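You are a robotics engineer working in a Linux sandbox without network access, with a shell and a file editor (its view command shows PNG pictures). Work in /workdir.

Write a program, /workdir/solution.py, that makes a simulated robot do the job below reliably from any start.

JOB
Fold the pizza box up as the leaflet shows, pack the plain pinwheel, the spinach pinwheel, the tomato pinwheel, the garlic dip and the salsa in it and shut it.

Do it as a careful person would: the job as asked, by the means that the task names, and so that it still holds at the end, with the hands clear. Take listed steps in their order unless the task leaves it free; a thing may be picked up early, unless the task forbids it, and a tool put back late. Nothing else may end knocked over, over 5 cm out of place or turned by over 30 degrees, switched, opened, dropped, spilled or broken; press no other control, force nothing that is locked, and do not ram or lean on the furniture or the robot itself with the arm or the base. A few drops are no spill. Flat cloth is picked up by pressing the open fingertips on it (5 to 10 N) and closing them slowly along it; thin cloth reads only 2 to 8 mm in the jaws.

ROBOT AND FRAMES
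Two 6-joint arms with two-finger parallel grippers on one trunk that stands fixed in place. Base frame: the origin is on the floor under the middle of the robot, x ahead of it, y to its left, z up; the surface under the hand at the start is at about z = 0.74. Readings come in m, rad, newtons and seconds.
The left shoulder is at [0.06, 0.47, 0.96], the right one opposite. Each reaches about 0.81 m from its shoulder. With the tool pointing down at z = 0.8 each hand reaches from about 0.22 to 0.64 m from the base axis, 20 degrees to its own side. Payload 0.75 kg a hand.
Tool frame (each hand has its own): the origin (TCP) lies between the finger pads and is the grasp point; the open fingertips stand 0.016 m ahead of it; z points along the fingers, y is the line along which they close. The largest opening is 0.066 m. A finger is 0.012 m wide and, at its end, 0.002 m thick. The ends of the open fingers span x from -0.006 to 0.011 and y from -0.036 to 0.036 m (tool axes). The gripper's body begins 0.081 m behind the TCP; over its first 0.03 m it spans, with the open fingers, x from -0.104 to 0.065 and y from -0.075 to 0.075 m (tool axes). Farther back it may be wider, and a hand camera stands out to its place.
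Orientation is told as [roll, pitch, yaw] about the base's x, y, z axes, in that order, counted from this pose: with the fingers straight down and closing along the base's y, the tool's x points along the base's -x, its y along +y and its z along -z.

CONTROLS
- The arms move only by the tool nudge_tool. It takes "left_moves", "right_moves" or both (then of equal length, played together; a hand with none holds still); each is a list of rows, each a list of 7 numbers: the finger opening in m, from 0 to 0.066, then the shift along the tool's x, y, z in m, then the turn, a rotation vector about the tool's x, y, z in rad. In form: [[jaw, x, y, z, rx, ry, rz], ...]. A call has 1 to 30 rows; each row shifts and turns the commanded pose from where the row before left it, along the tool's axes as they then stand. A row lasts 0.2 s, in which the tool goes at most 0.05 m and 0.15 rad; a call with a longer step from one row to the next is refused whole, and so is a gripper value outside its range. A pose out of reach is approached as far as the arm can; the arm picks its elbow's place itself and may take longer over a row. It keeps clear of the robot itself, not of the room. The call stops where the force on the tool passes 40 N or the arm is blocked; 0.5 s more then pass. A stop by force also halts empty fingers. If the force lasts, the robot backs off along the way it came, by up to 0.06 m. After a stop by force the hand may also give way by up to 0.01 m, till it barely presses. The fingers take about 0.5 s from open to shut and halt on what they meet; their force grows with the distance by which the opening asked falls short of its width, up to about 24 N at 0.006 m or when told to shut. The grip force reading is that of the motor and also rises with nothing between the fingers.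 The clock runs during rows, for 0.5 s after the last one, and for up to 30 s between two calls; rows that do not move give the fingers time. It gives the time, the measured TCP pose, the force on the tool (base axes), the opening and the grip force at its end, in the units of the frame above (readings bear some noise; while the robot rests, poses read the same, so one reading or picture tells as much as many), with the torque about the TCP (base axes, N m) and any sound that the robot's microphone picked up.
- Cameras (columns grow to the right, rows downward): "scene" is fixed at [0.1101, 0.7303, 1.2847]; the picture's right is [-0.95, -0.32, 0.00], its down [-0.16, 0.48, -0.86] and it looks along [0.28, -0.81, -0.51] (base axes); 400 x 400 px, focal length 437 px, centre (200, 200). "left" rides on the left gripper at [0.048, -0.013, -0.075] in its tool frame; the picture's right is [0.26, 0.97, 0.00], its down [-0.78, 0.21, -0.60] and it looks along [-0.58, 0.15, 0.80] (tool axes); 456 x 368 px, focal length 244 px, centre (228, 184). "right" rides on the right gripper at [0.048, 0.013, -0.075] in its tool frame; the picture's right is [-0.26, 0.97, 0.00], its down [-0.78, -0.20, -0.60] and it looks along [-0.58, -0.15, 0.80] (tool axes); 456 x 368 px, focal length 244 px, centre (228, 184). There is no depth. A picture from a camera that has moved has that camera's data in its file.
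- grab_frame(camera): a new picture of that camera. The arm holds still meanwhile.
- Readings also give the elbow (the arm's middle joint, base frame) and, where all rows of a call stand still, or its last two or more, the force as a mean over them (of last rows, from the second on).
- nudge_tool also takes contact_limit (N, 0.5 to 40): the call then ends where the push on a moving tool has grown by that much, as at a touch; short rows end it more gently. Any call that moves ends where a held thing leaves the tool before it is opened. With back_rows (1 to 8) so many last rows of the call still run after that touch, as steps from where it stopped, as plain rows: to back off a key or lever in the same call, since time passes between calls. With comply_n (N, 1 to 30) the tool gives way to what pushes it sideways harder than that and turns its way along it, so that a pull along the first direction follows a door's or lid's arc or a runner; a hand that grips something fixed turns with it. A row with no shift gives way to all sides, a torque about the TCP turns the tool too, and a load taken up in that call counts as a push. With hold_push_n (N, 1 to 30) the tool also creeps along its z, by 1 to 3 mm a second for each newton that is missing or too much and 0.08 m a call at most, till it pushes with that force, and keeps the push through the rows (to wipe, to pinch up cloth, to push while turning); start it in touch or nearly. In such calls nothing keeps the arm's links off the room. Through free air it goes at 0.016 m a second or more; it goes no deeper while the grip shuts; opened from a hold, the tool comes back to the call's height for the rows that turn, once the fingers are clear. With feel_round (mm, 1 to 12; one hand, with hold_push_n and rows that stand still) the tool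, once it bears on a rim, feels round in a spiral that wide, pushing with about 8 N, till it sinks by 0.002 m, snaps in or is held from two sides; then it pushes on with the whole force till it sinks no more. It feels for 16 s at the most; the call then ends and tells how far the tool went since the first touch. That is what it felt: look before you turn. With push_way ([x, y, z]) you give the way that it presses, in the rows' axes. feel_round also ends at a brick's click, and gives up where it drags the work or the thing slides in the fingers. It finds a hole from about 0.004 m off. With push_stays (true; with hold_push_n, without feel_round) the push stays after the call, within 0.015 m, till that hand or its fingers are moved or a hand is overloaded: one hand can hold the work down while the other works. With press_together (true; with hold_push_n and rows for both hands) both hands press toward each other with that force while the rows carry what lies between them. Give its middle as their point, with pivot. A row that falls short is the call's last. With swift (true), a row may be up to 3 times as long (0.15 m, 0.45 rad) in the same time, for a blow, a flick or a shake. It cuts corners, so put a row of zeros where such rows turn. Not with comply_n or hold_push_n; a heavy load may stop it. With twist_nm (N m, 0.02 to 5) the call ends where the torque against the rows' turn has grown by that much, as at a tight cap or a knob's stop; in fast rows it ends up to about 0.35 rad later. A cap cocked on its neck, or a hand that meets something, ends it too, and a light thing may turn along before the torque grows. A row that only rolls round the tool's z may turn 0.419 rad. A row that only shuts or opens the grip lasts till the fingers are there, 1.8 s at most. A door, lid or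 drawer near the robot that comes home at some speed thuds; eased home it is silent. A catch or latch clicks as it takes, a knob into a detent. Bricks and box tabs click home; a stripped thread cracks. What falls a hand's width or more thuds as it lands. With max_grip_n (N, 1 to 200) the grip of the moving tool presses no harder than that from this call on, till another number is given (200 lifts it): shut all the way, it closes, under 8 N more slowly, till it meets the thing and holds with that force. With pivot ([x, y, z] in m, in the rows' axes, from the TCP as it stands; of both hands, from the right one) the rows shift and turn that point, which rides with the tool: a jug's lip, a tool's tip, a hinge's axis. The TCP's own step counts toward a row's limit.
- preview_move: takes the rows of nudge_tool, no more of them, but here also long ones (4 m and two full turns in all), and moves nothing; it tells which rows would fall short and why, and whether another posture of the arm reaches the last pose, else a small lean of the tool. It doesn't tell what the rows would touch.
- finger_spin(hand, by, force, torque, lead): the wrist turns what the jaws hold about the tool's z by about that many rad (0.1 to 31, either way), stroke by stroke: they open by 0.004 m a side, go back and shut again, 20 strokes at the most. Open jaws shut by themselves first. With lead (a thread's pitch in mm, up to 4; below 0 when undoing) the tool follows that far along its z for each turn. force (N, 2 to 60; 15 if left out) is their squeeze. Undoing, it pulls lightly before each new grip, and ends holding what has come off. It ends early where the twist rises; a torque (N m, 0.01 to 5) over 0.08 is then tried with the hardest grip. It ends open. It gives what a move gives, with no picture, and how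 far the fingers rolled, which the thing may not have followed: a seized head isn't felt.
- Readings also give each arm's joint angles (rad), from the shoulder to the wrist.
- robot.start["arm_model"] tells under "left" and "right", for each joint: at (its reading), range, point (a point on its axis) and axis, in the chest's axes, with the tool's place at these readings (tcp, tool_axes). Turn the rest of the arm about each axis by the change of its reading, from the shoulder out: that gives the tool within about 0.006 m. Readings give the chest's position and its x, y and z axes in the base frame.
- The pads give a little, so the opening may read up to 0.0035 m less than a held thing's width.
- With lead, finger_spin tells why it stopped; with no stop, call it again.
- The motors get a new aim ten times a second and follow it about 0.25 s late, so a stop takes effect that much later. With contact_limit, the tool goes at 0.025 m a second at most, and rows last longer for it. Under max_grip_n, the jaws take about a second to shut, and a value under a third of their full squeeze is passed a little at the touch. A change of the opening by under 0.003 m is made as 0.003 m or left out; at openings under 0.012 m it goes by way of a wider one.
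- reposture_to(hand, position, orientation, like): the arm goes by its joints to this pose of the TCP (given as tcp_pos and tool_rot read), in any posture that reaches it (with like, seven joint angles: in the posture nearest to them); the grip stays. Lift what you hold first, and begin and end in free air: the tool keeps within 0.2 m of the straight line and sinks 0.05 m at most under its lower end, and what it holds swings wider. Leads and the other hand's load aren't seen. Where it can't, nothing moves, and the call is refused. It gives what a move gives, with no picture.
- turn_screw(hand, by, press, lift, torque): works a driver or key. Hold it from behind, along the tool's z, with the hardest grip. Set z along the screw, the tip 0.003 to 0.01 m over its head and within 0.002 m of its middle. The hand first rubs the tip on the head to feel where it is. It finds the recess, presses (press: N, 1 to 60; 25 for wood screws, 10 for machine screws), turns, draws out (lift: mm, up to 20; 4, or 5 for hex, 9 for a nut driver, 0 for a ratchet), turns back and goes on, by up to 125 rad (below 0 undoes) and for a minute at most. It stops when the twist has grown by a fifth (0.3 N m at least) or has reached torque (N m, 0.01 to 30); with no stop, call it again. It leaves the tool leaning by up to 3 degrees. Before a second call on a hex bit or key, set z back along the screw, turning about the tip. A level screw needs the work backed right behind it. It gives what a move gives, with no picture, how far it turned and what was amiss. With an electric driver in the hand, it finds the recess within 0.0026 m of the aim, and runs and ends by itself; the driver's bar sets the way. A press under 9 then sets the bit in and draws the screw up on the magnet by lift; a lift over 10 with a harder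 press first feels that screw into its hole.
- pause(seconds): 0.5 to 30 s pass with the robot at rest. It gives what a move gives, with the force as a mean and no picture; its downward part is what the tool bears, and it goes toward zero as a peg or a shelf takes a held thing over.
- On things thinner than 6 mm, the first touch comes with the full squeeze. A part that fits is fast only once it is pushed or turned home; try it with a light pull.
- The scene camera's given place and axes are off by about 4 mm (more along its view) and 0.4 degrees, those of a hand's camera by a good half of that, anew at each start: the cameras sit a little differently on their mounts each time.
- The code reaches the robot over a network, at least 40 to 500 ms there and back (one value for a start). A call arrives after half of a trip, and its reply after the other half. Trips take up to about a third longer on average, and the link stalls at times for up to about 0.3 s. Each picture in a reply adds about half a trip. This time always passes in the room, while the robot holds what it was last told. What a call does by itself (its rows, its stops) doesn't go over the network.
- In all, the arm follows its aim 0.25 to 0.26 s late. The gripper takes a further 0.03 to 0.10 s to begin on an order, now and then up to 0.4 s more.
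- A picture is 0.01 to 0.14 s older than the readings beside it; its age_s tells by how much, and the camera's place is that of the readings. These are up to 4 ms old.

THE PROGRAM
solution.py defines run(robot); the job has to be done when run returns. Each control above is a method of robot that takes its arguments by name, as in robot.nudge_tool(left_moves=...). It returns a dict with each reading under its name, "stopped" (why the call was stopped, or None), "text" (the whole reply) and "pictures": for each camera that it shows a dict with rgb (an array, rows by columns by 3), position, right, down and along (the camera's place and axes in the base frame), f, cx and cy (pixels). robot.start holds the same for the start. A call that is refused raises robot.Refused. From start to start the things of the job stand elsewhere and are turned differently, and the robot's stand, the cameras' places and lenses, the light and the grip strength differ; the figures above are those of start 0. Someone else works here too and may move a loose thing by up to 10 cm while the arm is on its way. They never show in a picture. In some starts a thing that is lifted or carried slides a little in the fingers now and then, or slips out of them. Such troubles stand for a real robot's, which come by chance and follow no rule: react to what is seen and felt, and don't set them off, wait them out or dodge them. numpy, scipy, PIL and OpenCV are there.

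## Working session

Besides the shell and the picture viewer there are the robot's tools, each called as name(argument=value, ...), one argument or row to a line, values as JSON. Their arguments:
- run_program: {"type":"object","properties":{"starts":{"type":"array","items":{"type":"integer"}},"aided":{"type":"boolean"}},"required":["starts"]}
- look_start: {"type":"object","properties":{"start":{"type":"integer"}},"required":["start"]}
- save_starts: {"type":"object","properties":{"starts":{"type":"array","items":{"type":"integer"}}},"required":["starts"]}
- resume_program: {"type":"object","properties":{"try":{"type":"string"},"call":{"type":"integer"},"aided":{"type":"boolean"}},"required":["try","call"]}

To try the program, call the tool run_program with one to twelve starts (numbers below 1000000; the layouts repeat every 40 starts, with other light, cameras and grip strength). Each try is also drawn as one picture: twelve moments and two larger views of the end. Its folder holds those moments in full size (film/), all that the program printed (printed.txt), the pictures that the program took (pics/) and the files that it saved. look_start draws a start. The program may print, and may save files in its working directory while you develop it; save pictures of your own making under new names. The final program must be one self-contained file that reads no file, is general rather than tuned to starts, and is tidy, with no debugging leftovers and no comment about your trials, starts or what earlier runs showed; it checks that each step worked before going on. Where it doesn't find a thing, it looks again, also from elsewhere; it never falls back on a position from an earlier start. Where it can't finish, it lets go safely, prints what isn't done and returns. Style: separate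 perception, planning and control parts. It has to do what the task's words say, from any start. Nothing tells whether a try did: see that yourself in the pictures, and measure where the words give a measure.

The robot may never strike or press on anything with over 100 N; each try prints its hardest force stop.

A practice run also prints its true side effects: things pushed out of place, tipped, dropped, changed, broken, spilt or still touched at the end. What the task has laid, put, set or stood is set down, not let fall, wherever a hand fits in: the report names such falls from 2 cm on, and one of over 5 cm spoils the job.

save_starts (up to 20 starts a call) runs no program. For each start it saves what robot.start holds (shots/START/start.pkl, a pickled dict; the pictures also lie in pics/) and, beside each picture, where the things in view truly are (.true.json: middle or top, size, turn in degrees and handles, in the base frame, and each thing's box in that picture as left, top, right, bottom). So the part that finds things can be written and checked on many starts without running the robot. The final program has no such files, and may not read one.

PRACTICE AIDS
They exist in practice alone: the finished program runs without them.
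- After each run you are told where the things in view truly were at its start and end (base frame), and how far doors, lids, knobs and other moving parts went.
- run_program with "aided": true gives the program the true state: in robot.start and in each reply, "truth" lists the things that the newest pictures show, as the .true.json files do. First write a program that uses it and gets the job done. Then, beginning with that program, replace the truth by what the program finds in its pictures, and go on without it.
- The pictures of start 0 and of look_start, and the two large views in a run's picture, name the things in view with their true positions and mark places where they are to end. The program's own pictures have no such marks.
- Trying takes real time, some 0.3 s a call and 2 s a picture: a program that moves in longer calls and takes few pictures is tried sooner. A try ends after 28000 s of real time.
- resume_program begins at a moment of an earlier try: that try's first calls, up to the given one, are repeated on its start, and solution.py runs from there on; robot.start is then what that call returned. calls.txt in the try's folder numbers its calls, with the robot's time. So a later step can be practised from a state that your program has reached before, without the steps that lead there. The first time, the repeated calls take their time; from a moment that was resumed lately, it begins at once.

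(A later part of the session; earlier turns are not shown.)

run_program(
  starts=[9],
  aided=true,
)

```text
start 9: the program ran to its end; ended at 68 s after 61 calls; force stops 0; side effects: none; picture: runs/024_start9/film.png
truly, at the start (base frame, m): pizza box middle [0.393, -0.234, 0.741], turned 164.0 degrees; plain pinwheel middle [0.582, 0.172, 0.754], turned -85.0 degrees; pizza box inside top [0.393, -0.235, 0.743], turned 164.0 degrees; spinach pinwheel middle [0.497, 0.165, 0.754], turned -15.0 degrees; tomato pinwheel middle [0.413, 0.157, 0.754], turned 55.0 degrees; garlic dip middle [0.549, 0.087, 0.754], turned 95.0 degrees; salsa middle [0.46, 0.079, 0.754], turned 95.0 degrees; black serving tray middle [0.501, 0.124, 0.746], turned 95.0 degrees; pizza box right front ear middle [0.311, -0.079, 0.741], turned to -0.0 degrees (shut 90.0, open 0.0); pizza box inner wall middle [0.442, -0.059, 0.741], turned to 0.0 degrees (shut 90.0, open 0.0); pizza box right side middle [0.277, -0.201, 0.741], turned to 0.0 degrees (shut 90.0, open 0.0); pizza box wall top middle [0.435, -0.085, 0.741], turned to -0.0 degrees (shut 90.0, open 0.0); pizza box front wall middle [0.427, -0.112, 0.741], turned to -0.0 degrees (shut 90.0, open 0.0); small orange t-shirt middle [0.472, 0.368, 0.772], its own corners (two of the hem, then the upper outer ends) [[0.551, 0.373, 0.741], [0.479, 0.365, 0.741], [0.423, 0.467, 0.741], [0.527, 0.291, 0.741]], the middle of its top edge [0.388, 0.391, 0.745], 20% lying open; pizza box right back ear middle [0.243, -0.323, 0.741], turned to 0.0 degrees (shut 90.0, open 0.0); pizza box back wall middle [0.36, -0.355, 0.741], turned to -0.0 degrees (shut 90.0, open 0.0)
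truly, at the end (base frame, m): pizza box middle [0.396, -0.247, 0.742], turned 161.0 degrees; plain pinwheel middle [0.582, 0.172, 0.754], turned -85.0 degrees; pizza box inside top [0.395, -0.249, 0.743], turned 161.0 degrees; spinach pinwheel middle [0.497, 0.165, 0.754], turned -15.0 degrees; tomato pinwheel middle [0.413, 0.157, 0.754], turned 55.0 degrees; garlic dip middle [0.549, 0.087, 0.754], turned 95.0 degrees; salsa middle [0.46, 0.079, 0.754], turned 95.0 degrees; pizza box lid flap middle [0.28, -0.592, 0.742], turned to 0.0 degrees (shut 90.0, open 0.0); pizza box lid middle [0.317, -0.481, 0.741], turned to -0.0 degrees (shut 90.0, open 0.0); pizza box left lid wing middle [0.421, -0.52, 0.742], turned to 0.1 degrees (shut 90.0, open 0.0); pizza box right lid wing middle [0.21, -0.449, 0.742], turned to 0.0 degrees (shut 90.0, open 0.0); pizza box back wall middle [0.356, -0.367, 0.741], turned to 0.0 degrees (shut 90.0, open 0.0); pizza box left back ear middle [0.47, -0.405, 0.742], turned to 0.0 degrees (shut 90.0, open 0.0); pizza box right back ear middle [0.241, -0.327, 0.742], turned to 0.0 degrees (shut 90.0, open 0.0); pizza box left side middle [0.511, -0.286, 0.742], turned to 0.0 degrees (shut 90.0, open 0.0); pizza box right side middle [0.281, -0.208, 0.742], turned to 0.0 degrees (shut 90.0, open 0.0)
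truly, parts that move: pizza box right front ear turns from 90 (shut) to 0 (open) degrees: -0 at the start, -0 to -0 on the way, -0 at the end; pizza box inner wall turns from 90 (shut) to 0 (open) degrees: 0 at the start, 0 to 0 on the way, 0 at the end; pizza box right side turns from 90 (shut) to 0 (open) degrees: 0 at the start, 0 to 0 on the way, 0 at the end; pizza box wall top turns from 90 (shut) to 0 (open) degrees: -0 at the start, -0 to -0 on the way, -0 at the end; pizza box front wall turns from 90 (shut) to 0 (open) degrees: -0 at the start, -0 to -0 on the way, -0 at the end; pizza box right back ear turns from 90 (shut) to 0 (open) degrees: 0 at the start, 0 to 0 on the way, 0 at the end; pizza box back wall turns from 90 (shut) to 0 (open) degrees: -0 at the start, -0.1 to -0 on the way, 0 at the end; pizza box left front ear turns from 90 (shut) to 0 (open) degrees: -0 at the start, -0 to -0 on the way, -0 at the end
trial 24 4 -1.5
close w65.8 g4.3 (35.6 -386.4 -1.3) (35.9 -320.6 0.6) f -1 -2 21 box 393 -234 742 -15d 
 3.9/4/65.8 1.0/0/56.3 1.0/1/45.7
end w45.7 g1.3 (35.9 -366.9 3.2) (36.2 -321.3 0.7) f 4 1 11 box 393 -238 742 -16d FLAP=1.0 
trial 24 6 -1.5
close w64.3 g4.2 (37.4 -386.1 -1.1) (37.8 -321.8 0.5) f 3 -5 18 box 392 -238 742 -16d FLAP=1.3 
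 4.8/4/64.3 7.0/4/64.0 9.1/7/63.8 0.0/0/52.5 0.0/0/36.0
end w36.0 g0.0 (36.5 -359.3 4.6) (36.8 -323.5 0.9) f 3 -1 5 box 391 -244 742 -16d 
trial 24 9 -1.5
close w64.8 g7.0 (38.1 -386.7 -1.4) (38.2 -321.9 0.2) f -1 -4 20 box 391 -243 742 -16d 
 3.8/6/64.8 6.1/7/64.5 8.0/6/64.5 0.3/1/50.5 0.3/0/39.3
end w39.3 g0.0 (36.9 -361.5 5.1) (37.4 -322.4 0.9) f 4 -1 6 box 390 -249 742 -17d 
trial 26 12 -1.5
close w65.5 g9.3 (37.1 -386.6 -1.3) (37.1 -321.1 0.4) f 0 -6 25 box 389 -247 742 -17d 
 4.1/10/65.5 6.7/10/65.3 8.4/10/65.3 0.1/0/52.5 0.1/1/38.5
end w38.5 g0.7 (36.6 -359.5 4.7) (37.1 -321.2 0.7) f 4 1 10 box 388 -252 742 -17d 
trial 28 15 -1.5
close w64.3 g12.7 (36.2 -386.5 -1.5) (36.5 -322.2 0.3) f 1 -4 17 box 388 -252 742 -17d 
 4.3/9/58.5 5.4/16/53.5 7.3/16/53.5 9.0/15/53.2 0.0/0/26.0
end w26.0 g0.1 (36.3 -366.3 3.2) (36.3 -340.5 0.4) f 3 -2 9 box 396 -249 742 -19d
```

```bash
cd /workdir && ls dev tmp runs && cat dev/kin.py dev/ctl.py dev/two.py dev/build.sh
```

```text
dev:
build.sh
ctl.py
e1.py
e2.py
e3.py
e4.py
e5.py
e6.py
e7.py
e8.py
e9.py
flatfit.py
kin.py
mont.py
shots.py
two.py

runs:
002_start1
003_start0
004_start0
005_start0
005_start3
005_start9
006_start3
006_start9
007_start9
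008_start9
009_start9
010_start9
011_start9
012_start9
013_start9
014_start9
015_start9
016_start9
017_start9
018_start9
019_start9
020_start9
021_start9
022_start9
023_start9
024_start9

tmp:
a.py
b.py
err.py
err2.py
fit0.pkl
fit3.pkl
fit9.pkl
lay.py
m.png
mean.npy
rect.py
s0.png
scenes.png
servo.py
servo2.py
tri.py
import numpy as np
from scipy.spatial.transform import Rotation as Rot
R0=np.diag([-1.,1.,-1.])
def rpy2R(r): return Rot.from_euler('xyz',r).as_matrix()@R0
def R2rpy(R): return Rot.from_matrix(R@R0).as_euler('xyz')
def rx(a): c,s=np.cos(a),np.sin(a); return np.array([[1,0,0],[0,c,-s],[0,s,c]])
def ry(a): c,s=np.cos(a),np.sin(a); return np.array([[c,0,s],[0,1,0],[-s,0,c]])
def rz(a): c,s=np.cos(a),np.sin(a); return np.array([[c,-s,0],[s,c,0],[0,0,1]])
UP=np.array([0.05955,0,0.3]); FORE=0.3; HAND=0.1997
TOOL=np.array([[0,0,1],[0,1,0],[-1,0,0.]])
SIGN={'left':-1,'right':1}
def fk(hand,q,full=False):
    s=SIGN[hand]
    P0=np.array([0.06,-s*0.47,0.96])
    A=rz(s*q[0]); B=A@ry(q[1]); E=P0+B@UP
    C=B@ry(q[2]-np.pi/2); W=E+C[:,0]*FORE
    D=C@rx(s*q[3]); F=D@ry(q[4]); G=F@rx(s*q[5])
    p=W+G[:,0]*HAND
    if full:
        ax=np.array([[0,0,s],A[:,1],A[:,1],s*C[:,0],D[:,1],s*F[:,0]]); pts=np.array([P0,P0,E,E,W,W])
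        return p,G@TOOL,ax,pts
    return p,G@TOOL
def jac(hand,q):
    p,R,ax,pts=fk(hand,q,True)
    return np.vstack([np.cross(ax,p-pts).T,ax.T])
def ik(hand,p,R):
    s=SIGN[hand]; P0=np.array([0.06,-s*0.47,0.96])
    W=p-R[:,2]*HAND-P0
    yaw=np.arctan2(W[1],W[0]); r=np.hypot(W[0],W[1]); d=np.hypot(r,W[2]); L=np.hypot(UP[0],UP[2])
    if d>L+FORE-1e-4: return None
    a=np.arccos((L*L+d*d-FORE**2)/(2*L*d)); g=np.arccos((L*L+FORE**2-d*d)/(2*L*FORE)); off=np.arctan2(UP[0],UP[2])
    q1=np.pi/2-np.arctan2(W[2],r)-a-off; q2=np.pi-g+off
    C=rz(yaw)@ry(q1+q2-np.pi/2)
    M=C.T@R@TOOL.T
    q4=np.arccos(np.clip(M[0,0],-1,1)); q3=np.arctan2(M[1,0],-M[2,0]); q5=np.arctan2(M[0,1],M[0,2])
    return np.array([s*yaw,q1,q2,s*q3,q4,s*q5])
def q6(r,h): q=r[h+'_joint angles']; return np.array(q[:2]+q[3:])
if __name__=='__main__':
    import pickle
    for i in range(4):
        s=pickle.load(open(f'shots/{i}/start.pkl','rb'))
        for h in SIGN:
            m=s['arm_model'][h]; q=np.array(m['at'][:2]+m['at'][3:])
            p,R=fk(h,q); print(np.round(p-[0,0,.96]-m['tcp'],4),np.abs(R-np.array(m['tool_axes'])).max().round(4),np.abs(ik(h,p,R)-q).max().round(6), np.round(p-s[h+'_tcp_pos'],4))
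            c=s['pictures'][h]; R=rpy2R(s[h+'_tool_rot']); print('  ',np.round(R.T@(c['position']-np.array(s[h+'_tcp_pos'])),4),np.round(R.T@c['right'],3),np.round(R.T@c['along'],3))
import pickle
LOG=[]
def save(): pickle.dump(LOG,open('log.pkl','wb'))
def rotvec(R): return Rot.from_matrix(R).as_rotvec()
def expm(v): return Rot.from_rotvec(v).as_matrix()
KP=np.array([43,265,227,10.4,37,10.4])
def grav(h,q):
    p,R,ax,pts=fk(h,q,True); t=np.zeros(6)
    for m,c,n in [(0.8,(pts[1]+pts[2])/2,2),(0.6,(pts[2]+pts[4])/2,4),(0.8,pts[4]+R[:,2]*0.08,6)]:
        t[:n]+=(ax[:n]*np.cross(c-pts[:n],[0,0,-9.81*m])).sum(1)
    return t
def servo(h,q):
    G=grav(h,q)
    return (np.array([-.6,0,0,1,1.3,-1.3])+G*[0,3.2,3,16,12,0])*1e-3,(np.array([6,3,8.5,3,3,6])+abs(G)*[0,1.6,0,0,0,0])*1e-3
CAL={9:(np.radians([0.15,-0.93,0.07,0.94,-1.25,2.34]),np.array([-6.99,-4.9,-7.2])*1e-3,np.radians(-.3)),
     3:(np.radians([1.56,-0.14,0.24,-3.14,-2.87,-2.28]),np.array([-5.97,-2.81,-0.78])*1e-3,np.radians(-.47))}
class Arm:
    def __init__(s,robot,hand,cal=None):
        s.robot,s.hand=robot,hand
        s.off,s.base=np.zeros(6),np.zeros(3)
        if cal:
            s.off,b,z=CAL[cal]; s.off=s.off+[z,0,0,0,0,0]; c=np.array([.35,-.2,0]); P0=np.array([.06,-.47,0]); s.base=rz(z)@(P0+b-c)+c-P0
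        s.read(robot.start)
        s.cp,s.cR=fk(hand,s.q); s.jaw=min(0.066,s.width); s.tp,s.tR=s.p,s.R; s.tq=s.q; s.dir=np.zeros(6); s.F=np.zeros(3)
    def read(s,r):
        h=s.hand; s.r=r
        q=ik(h,np.array(r[h+'_tcp_pos']),rpy2R(r[h+'_tool_rot'])); q0=q6(r,h)
        s.q=q if q is not None and abs(q-q0).max()<.004 else q0
        s.p,s.R=fk(h,s.q+s.off); s.p=s.p+s.base
        s.f=np.array(r[h+'_force']); s.width=r[h+'_width']; s.gf=r[h+'_gripper_force']
        for k in r:
            if 'reach' in k or 'sound' in k or 'hear' in k or 'short' in k: print('   !!',k,r[k])
    def solve(s,p,R):
        q=ik(s.hand,p-s.base,R)
        if q is None: raise RuntimeError(f'unreachable {p}')
        return q-s.off
    def log(s,kind):
        LOG.append(dict(kind=kind,hand=s.hand,cp=s.cp.copy(),cR=s.cR.copy(),tp=s.tp,tR=s.tR,p=s.p,R=s.R,jaw=s.jaw,r={k:v for k,v in s.r.items() if k not in('pictures','text','arm_model')}))
    def jump(s,p,R):
        p=np.array(p,float); q=s.solve(p,R); cp,cR=fk(s.hand,q-servo(s.hand,q)[0])
        s.read(s.robot.reposture_to(hand=s.hand,position=[float(x) for x in cp],orientation=[float(x) for x in R2rpy(cR)]))
        s.cp,s.cR,s.tp,s.tR,s.tq=cp,cR,p,R,q; s.log('jump')
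    def rows(s,way,step=0.03,turn=0.11):
        rows=[]
        for w in way:
            p,R,jaw=w[:3]; F=np.array(w[3],float) if len(w)>3 else np.zeros(3)
            p=np.array(p,float); dp=p-s.tp; dr=rotvec(s.tR.T@R)
            n=max(1,int(np.ceil(max(np.linalg.norm(dp)/step,np.linalg.norm(dr)/turn))))
            for i in range(1,n+1):
                k=i/n; q=s.solve(s.tp+dp*k,s.tR@expm(dr*k)); s.dir=np.clip(s.dir+(q-s.tq)/0.001,-1,1); s.tq=q
                b,wd=servo(s.hand,q); cp,cR=fk(s.hand,q-b+wd*s.dir+jac(s.hand,q)[:3].T@(s.F+(F-s.F)*k)/KP)
                m=int(np.ceil(max(np.linalg.norm(cp-s.cp)/.049,np.linalg.norm(rotvec(s.cR.T@cR))/.148,1e-9))); d=(cp-s.cp)/m; t=rotvec(s.cR.T@cR)/m
                for _ in range(m):
                    rows.append([float(np.clip(s.jaw+(jaw-s.jaw)*k,0,0.066))]+[float(x) for x in s.cR.T@d]+[float(x) for x in t]); s.cR=s.cR@expm(t)
                s.cp,s.cR=cp,cR
            s.tp,s.tR,s.jaw,s.F=p,R,jaw,F
        return rows
    def path(s,way,step=0.03,turn=0.11,**kw):
        rows=s.rows(way,step,turn)
        for i in range(0,len(rows),30):
            s.read(s.robot.nudge_tool(**{s.hand+'_moves':rows[i:i+30]},**kw))
            if s.r['stopped'] or any('reach' in k for k in s.r):
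                print('STOP',(s.r['stopped'] or '')[:90]); s.cp,s.cR=fk(s.hand,s.q); s.tp,s.tR,s.tq=s.p,s.R,s.q; s.F=np.zeros(3); break
        s.log('path')
    def move(s,p=None,R=None,jaw=None,F=(0,0,0),**kw):
        s.path([(s.tp if p is None else p,s.tR if R is None else R,s.jaw if jaw is None else jaw,F)],**kw)
    def shot(s,cam=None,tag=''):
        r=s.robot.grab_frame(camera=cam or s.hand); c=r['pictures'][cam or s.hand]
        LOG.append(dict(kind='shot',tag=tag,hand=s.hand,cam=cam or s.hand,pic=c,q=s.q.copy(),p=s.p.copy(),R=s.R.copy(),width=s.width,truth=r.get('truth'),f=s.f.copy()))
        s.r=dict(s.r,truth=r.get('truth'))
        return c,r.get('truth')
def truthbox(T):
    for t in T:
        if t['name']=='pizza box': return np.array(t['centre']),np.radians(t['yaw']+180)
SHORT={'front wall':'FW','right side':'RS','left side':'LS','right front ear':'RFE','left front ear':'LFE','wall top':'WT','inner wall':'IW','back wall':'BW','right back ear':'RBE','left back ear':'LBE','lid':'LID','lid flap':'FLAP','left lid wing':'LW','right lid wing':'RW'}
def state(T):
    o=''
    for t in T or []:
        if t['name']=='pizza box': o="box %.0f %.0f %.0f %.0fd "%(*(np.array(t['centre'])*1e3),t['yaw']%360-180)+(f"tilt{t['tilt']} " if t['tilt'] else '')+o
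        elif 'now' in t and abs(t['now'])>=1: o+=f"{SHORT.get(t['name'][10:],t['name'])}={t['now']:.1f} "
    return o
LOCAL={'pizza box':(0,0),'pizza box front wall':(0,101.5),'pizza box back wall':(0,-101.5),'pizza box left side':(96.5,0),'pizza box right side':(-96.5,0)}
class Box:
    def __init__(s,T): s.yaw=None; s.up(T)
    def up(s,T):
        d={t['name']:t for t in T or []}
        P=[];Q=[]
        for n,l in LOCAL.items():
            if n in d: P.append(np.array(l)*1e-3);Q.append(d[n].get('pivot',d[n]['centre'])[:2])
        if 'pizza box' not in d: return
        P,Q=np.array(P),np.array(Q); y0=np.radians(d['pizza box']['yaw']+180)
        a=(P-P.mean(0))@rz(y0)[:2,:2].T;b=Q-Q.mean(0)
        s.yaw=y0+np.clip((a[:,0]*b[:,1]-a[:,1]*b[:,0]).sum()/((a*b).sum()+.004),-.009,.009); s.B=rz(s.yaw)
        s.c=np.r_[Q.mean(0)-s.B[:2,:2]@P.mean(0),0.74]
    def W(s,u,v,z): return s.c+s.B@np.array([u,v,z])*1e-3
    def L(s,p): return s.B.T@(p-s.c)*1e3
def report(A,X,tag,pic=False):
    if pic: A.shot(tag=tag)
    Y=Box(A.r['truth']) if any(t['name']=='pizza box' for t in A.r['truth']) else X
    tips=[Y.L(A.p+A.R@[0,sg*A.width/2,0.016]) for sg in((-1,1) if A.width>.001 else (1,))]
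    print(tag,'w%.1f g%.1f'%(A.width*1e3,A.gf),' '.join('(%.1f %.1f %.1f)'%tuple(t) for t in tips),'f %.0f %.0f %.0f'%tuple(A.f),state(A.r.get('truth')))
def toward(hand,p,lean,roll=0):
    """tool leaning by `lean` deg with its body toward the shoulder, jaws level"""
    d=p-np.array([.06,.47*(1 if hand=='left' else -1),0]); az=np.arctan2(d[1],d[0])
    return rz(az)@ry(-np.radians(lean))@rz(np.radians(roll))@R0
def hold(Lf,p,lean,P=22,w=.066):
    R=toward(Lf.hand,p,lean); tip=R@[0,0,.016]
    Lf.move(jaw=w); Lf.jump(p-tip+[0,0,.07],R); z=.02
    while True:
        Lf.move(p-tip+[0,0,z],step=.015)
        if Lf.p[2]-Lf.tp[2]>.005 or z<-.05: break
        z-=.01
    Lf.tp=np.r_[Lf.tp[:2],Lf.p[2]]
    Lf.move(F=(0,0,-P/2)); Lf.move(F=(0,0,-P)); print('hold',np.round(Lf.p+tip-p,4),Lf.f)
#!/bin/bash
# build.sh exp.py : kin + ctl + exp -> solution.py
cd /workdir; { sed '/^if __name__/,$d' dev/kin.py; cat dev/ctl.py; for f in "$@"; do sed '/^if __name__/,$d' $f | grep -v '#dev$'; done; } > solution.py; python3 -m py_compile solution.py
```

View /workdir/start0/pics/000_scene.png

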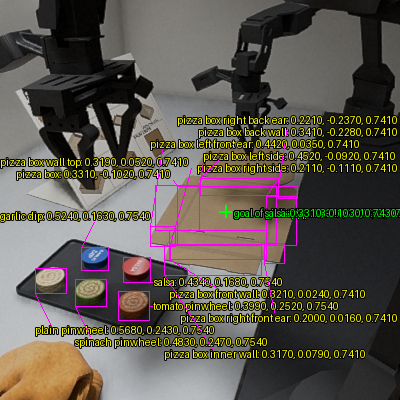

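```bash
cd /workdir && cat dev/e7.py dev/e8.py dev/e9.py dev/shots.py dev/mont.py && cat shots/9/pics/000_scene.true.json | head -c 5000; ls shots/9 shots/9/pics
```

```text
def run(robot):
    A=Arm(robot,'right',9); Lf=Arm(robot,'left'); X=Box(robot.start['truth'])
    rep=lambda t,p=False: report(A,X,t,p)
    try:
        hold(Lf,X.W(-40,70,3),45)
        pt,out,flip=(120,-92),-90,1
        def pose(z,lean,w):
            R=X.B@rz(np.radians(out))@ry(-np.radians(lean))@rz(flip*np.pi/2)@R0
            return X.W(*pt,z)-R@[0,flip*w/2,0.016],R
        F=(0,0,-22); l0=-1.6; w0=.066
        A.move(jaw=w0); A.jump(*pose(60,l0,w0)); A.shot(); X.up(A.r['truth'])
        A.path([(*pose(15,l0,w0),w0),(*pose(8,l0,w0),w0),(*pose(2.7,l0,w0),w0),(*pose(2.7,l0,w0),w0,F)],step=.02); rep('press')
        A.move(*pose(2.7,l0,w0-.004),jaw=0,F=F,max_grip_n=5)
        for a,P in ((20,18),(35,12),(45,9)):
            A.move(*pose(2.7,a,A.width),F=(0,0,-P),turn=.05)
        rep('lean')
        A.move(*pose(5,45,w0),jaw=w0); rep('open')
        A.move(*pose(15,45,w0))
        r=robot.preview_move(right_moves=[[.066,0,0,0,0,0,0]]); open('prev.txt','w').write(str({k:v for k,v in r.items() if k!='truth'})+str(A.cp)+str(fk('right',A.q)[0]))
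        # push with the closed fingers, tool leaning outward
        def arc(phi,lean,r=42):
            phi=np.radians(phi); R=X.B@rz(np.radians(out))@ry(-np.radians(lean))@rz(flip*np.pi/2)@R0
            return X.W(120,-(99.5+r*np.cos(phi)+3.3*np.sin(phi)),1.3+r*np.sin(phi)-3.3*np.cos(phi))-R@[0,0,0.016],R,0
        A.move(X.W(120,-130,90),pose(0,0,0)[1],jaw=0); X.up(A.r['truth'])
        A.path([arc(35,-35,85),arc(8,-35,70),arc(10,-35,50)]+[arc(a,-35) for a in range(20,61,10)]); rep('push')
        A.move(*arc(15,-35,45)); rep('back')
        for top,wait in ((80,0),(80,10),(100,0),(120,0),(120,20),(135,0)):
            A.path([arc(a,max(-35,a-110)) for a in range(top-50,top+1,10)]); rep('push')
            if wait: A.read(robot.pause(seconds=wait))
            A.path([arc(a,max(-35,a-110)) for a in range(top,top-61,-10)]); rep('back')
        A.read(robot.pause(seconds=10)); rep('wait')
        A.shot(tag='leaned');A.shot('scene')
    finally: save()
def ang(A,name):
    return ([t['now'] for t in A.r['truth'] if t['name']=='pizza box '+name]+[np.nan])[0]
def run(robot):
    A=Arm(robot,'right',9); Lf=Arm(robot,'left'); X=Box(robot.start['truth'])
    Lf.jump([0.25,0.7,1.05],R0)
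    rep=lambda t,p=False: report(A,X,t,p)
    def lift(name,pt,out,P,g,steps,flip=1,l0=-1.5):
        print('trial',P,g,l0); F=np.array([0,0,-P]); w0=.066
        def pose(z,lean,w):
            R=X.B@rz(np.radians(out))@ry(-np.radians(lean))@rz(flip*np.pi/2)@R0
            return X.W(pt[0],pt[1],z)-R@[0,flip*w/2,0.016],R
        A.move(jaw=w0); A.jump(*pose(60,l0,w0)); A.shot(); X.up(A.r['truth'])
        A.path([(*pose(15,l0,w0),w0),(*pose(8,l0,w0),w0),(*pose(2.7,l0,w0),w0),(*pose(2.7,l0,w0),w0,F/2),(*pose(2.7,l0,w0),w0,F)],step=.02)
        A.move(*pose(2.7,l0,w0-.005),jaw=0,F=F,max_grip_n=g); rep('close')
        w=A.width; o=''
        for a in steps:
            A.move(*pose(2.7,a,w),F=F,turn=.05); o+=' %.1f/%.0f/%.1f'%(ang(A,name),A.gf,A.width*1e3)
            if A.width<w-.02: break
        print(o); rep('end')
        A.move(*pose(8,a,A.width),jaw=A.width+.003)
        A.move(*pose(70,20,.066),jaw=.066)
        return ang(A,name)
    try:
        A.jump(X.W(0,-200,200),R0); A.shot()
        for P,g in [(24,4),(24,6),(24,9),(26,12),(28,15)]:
            if lift('lid flap',(40,-322),-90,P,g,(1,2.5,4,5.5,7,9,12,15,20,30))>3: break
    finally: save()
def run(robot):
    A=Arm(robot,'right',9); X=Box(robot.start['truth']); A.base=A.base+X.B@[.0018,0,0]; A.read(robot.start)
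    rep=lambda t,p=False: report(A,X,t,p)
    def pose(u,v,z,lean,w,flip=1):
        R=X.B@ry(-np.radians(lean))@rz(flip*np.pi/2)@R0
        return X.W(u,v,z)-R@[0,-flip*w/2,0.016],R
    def pin(phi,lean):
        a=np.radians(phi); u,z=30,38
        return X.W(96.5+u*np.cos(a)-z*np.sin(a),-100.5,1.3+u*np.sin(a)+z*np.cos(a)),X.B@ry(-np.radians(lean))@R0
    try:
        A.move(A.p+[0,-.02,.06]); A.move(jaw=.05)
        p,R=pin(0,-15); A.jump(p-R[:,2]*.06,R); A.shot(); X.up(A.r['truth'])
        A.move(*pin(0,-15)); A.move(jaw=0,max_grip_n=200); rep('pinch',1)
        for ph in (5,10,15,20,30,40,50,60):
            A.move(*pin(ph,-15+ph*.9),turn=.05); rep('rot')
        A.move(jaw=.02); rep('open',1)
        A.move(A.tp+[0,0,.07]); A.move(A.tp,pose(0,0,0,0,0)[1],jaw=.066); X.up(A.r['truth'])
        def arc(phi,lean,r=42,w=0.066):
            a=np.radians(phi); return (*pose(96.5+r*np.cos(a)+1.3*np.sin(a),-20,1.3+r*np.sin(a)-1.3*np.cos(a),lean,w),w)
        A.path([arc(40,-20,100),arc(12,-20,60),arc(20,-20,44)]+[arc(a,-20+a/4.5) for a in range(30,81,10)]); rep('push',1)
        A.move(*arc(40,0)); rep('back')
        A.move(*arc(70,0)); A.move(*arc(75,0)); rep('75')
        for g in (1,2,3,4,5,6,8):
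            A.move(jaw=0.03,max_grip_n=g); rep('g%d'%g)
            if A.width<.032: break
        A.move(jaw=.066); A.move(*arc(40,0)); rep('open',1)
    finally: save()
import sys,pickle
from PIL import Image, ImageDraw
# shots.py run cols scale [indices or tags]  -> tmp/m.png
run,cols,sc=sys.argv[1],int(sys.argv[2]),float(sys.argv[3])
S=[l for l in pickle.load(open(f'runs/{run}/log.pkl','rb')) if l['kind']=='shot']
ix=[int(a) for a in sys.argv[4:]] or range(len(S))
w,h=int(456*sc),int(368*sc)
W=Image.new('RGB',(w*cols,h*((len(ix)+cols-1)//cols)))
for k,i in enumerate(ix):
    im=Image.fromarray(S[i]['pic']['rgb'])
    if S[i]['cam']=='scene': im=im.crop((0,77,400,400))
    im=im.resize((w,h),Image.LANCZOS); ImageDraw.Draw(im).text((2,2),f"{i} {S[i]['tag']}",fill=(0,255,0))
    W.paste(im,((k%cols)*w,(k//cols)*h))
W.save('tmp/m.png')
import sys
from PIL import Image, ImageDraw
# mont.py out cols scale files...
out,cols,sc=sys.argv[1],int(sys.argv[2]),float(sys.argv[3]); fs=sys.argv[4:]
ims=[Image.open(f).convert('RGB') for f in fs]
ims=[i.resize((int(i.width*sc),int(i.height*sc)),Image.LANCZOS) for i in ims]
w=max(i.width for i in ims);h=max(i.height for i in ims)
W=Image.new('RGB',(w*cols,h*((len(ims)+cols-1)//cols)))
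for k,i in enumerate(ims):
    ImageDraw.Draw(i).text((2,2),fs[k].split('/')[-1][:-4],fill=(255,255,0))
    W.paste(i,((k%cols)*w,(k//cols)*h))
W.save(out)
{"time_s": 0.0, "things": [{"name": "pizza box", "centre": [0.393, -0.234, 0.741], "size": [0.193, 0.203, 0.003], "yaw": 164.0, "tilt": 0, "foot_top_z": [0.74, 0.743], "box": [208, 160, 362, 240]}, {"name": "plain pinwheel", "centre": [0.582, 0.172, 0.754], "size": [0.05, 0.05, 0.02], "yaw": -85.0, "tilt": 0, "foot_top_z": [0.744, 0.764], "box": [32, 265, 70, 297]}, {"name": "pizza box inside", "top": [0.393, -0.235, 0.743], "size": [0.166, 0.166], "yaw": 164.0}, {"name": "spinach pinwheel", "centre": [0.497, 0.165, 0.754], "size": [0.05, 0.05, 0.02], "yaw": -15.0, "tilt": 0, "foot_top_z": [0.744, 0.764], "box": [82, 281, 120, 316]}, {"name": "tomato pinwheel", "centre": [0.413, 0.157, 0.754], "size": [0.05, 0.05, 0.02], "yaw": 55.0, "tilt": 0, "foot_top_z": [0.744, 0.764], "box": [136, 299, 175, 335]}, {"name": "garlic dip", "centre": [0.549, 0.087, 0.754], "size": [0.049, 0.049, 0.02], "yaw": 95.0, "tilt": 0, "foot_top_z": [0.744, 0.764], "box": [89, 241, 123, 270]}, {"name": "salsa", "centre": [0.46, 0.079, 0.754], "size": [0.049, 0.049, 0.02], "yaw": 95.0, "tilt": 0, "foot_top_z": [0.744, 0.764], "box": [141, 256, 176, 287]}, {"name": "black serving tray", "centre": [0.501, 0.124, 0.746], "size": [0.17, 0.27, 0.012], "yaw": 95.0, "tilt": 0, "foot_top_z": [0.74, 0.752], "box": [7, 230, 225, 356]}, {"name": "pizza box right front ear", "centre": [0.311, -0.079, 0.741], "handles": [[0.321, -0.058, 0.741]], "moves": "turns", "axis": [0.96, -0.27, 0.0], "pivot": [0.302, -0.107, 0.741], "now": -0.0, "shut_open": [90.0, 0.0], "box": [273, 240, 319, 267]}, {"name": "pizza box inner wall", "centre": [0.442, -0.059, 0.741],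 "handles": [[0.446, -0.043, 0.741]], "moves": "turns", "axis": [0.96, -0.27, 0.0], "pivot": [0.436, -0.082, 0.741], "now": 0.0, "shut_open": [90.0, 0.0], "box": [168, 207, 270, 267]}, {"name": "pizza box right side", "centre": [0.277, -0.201, 0.741], "moves": "turns", "axis": [0.27, 0.96, 0.0], "pivot": [0.3, -0.208, 0.741], "now": 0.0, "shut_open": [90.0, 0.0], "box": [295, 195, 380, 253]}, {"name": "pizza box wall top", "centre": [0.435, -0.085, 0.741], "moves": "turns", "axis": [0.96, -0.27, 0.0], "pivot": [0.434, -0.089, 0.741], "now": -0.0, "shut_open": [90.0, 0.0], "box": [188, 206, 272, 254]}, {"name": "pizza box front wall", "centre": [0.427, -0.112, 0.741], "moves": "turns", "axis": [0.96, -0.27, 0.0], "pivot": [0.421, -0.136, 0.741], "now": -0.0, "shut_open": [90.0, 0.0], "box": [188, 196, 294, 254]}, {"name": "small orange t-shirt", "centre": [0.472, 0.368, 0.772], "corners": [[0.373, 0.403, 0.742], [0.543, 0.269, 0.743], [0.573, 0.317, 0.744], [0.425, 0.486, 0.748]], "top_z": 0.851, "own_corners": [[0.551, 0.373, 0.741], [0.479, 0.365, 0.741], [0.423, 0.467, 0.741], [0.527, 0.291, 0.741]], "lies_open": 0.2, "neck": [0.388, 0.391, 0.745], "box": [0, 327, 79, 400]}, {"name": "pizza box right back ear", "centre": [0.243, -0.323, 0.741], "handles": [[0.242, -0.344, 0.741]], "moves": "turns", "axis": [-0.96, 0.27, 0.0], "pivot": [0.25, -0.296, 0.741], "now": 0.0, "shut_open": [90.0, 0.0], "box": [363, 185, 381, 203]}, {"name": "pizza box back wall", "centre": [0.36, -0.355, 0.741], "moves": "turns", "axis": [-0.96, 0.27, 0.0], "pivot": [0.366, -0.332, 0.741], "now": -0.0, "shut_open": [90.0, 0.0], "box": [279, 152, 376, 195]}]}shots/9:
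pics
start.pkl

shots/9/pics:
000_left.json
000_left.png
000_left.true.json
000_right.json
000_right.png
000_right.true.json
000_scene.json
000_scene.png
000_scene.true.json
```

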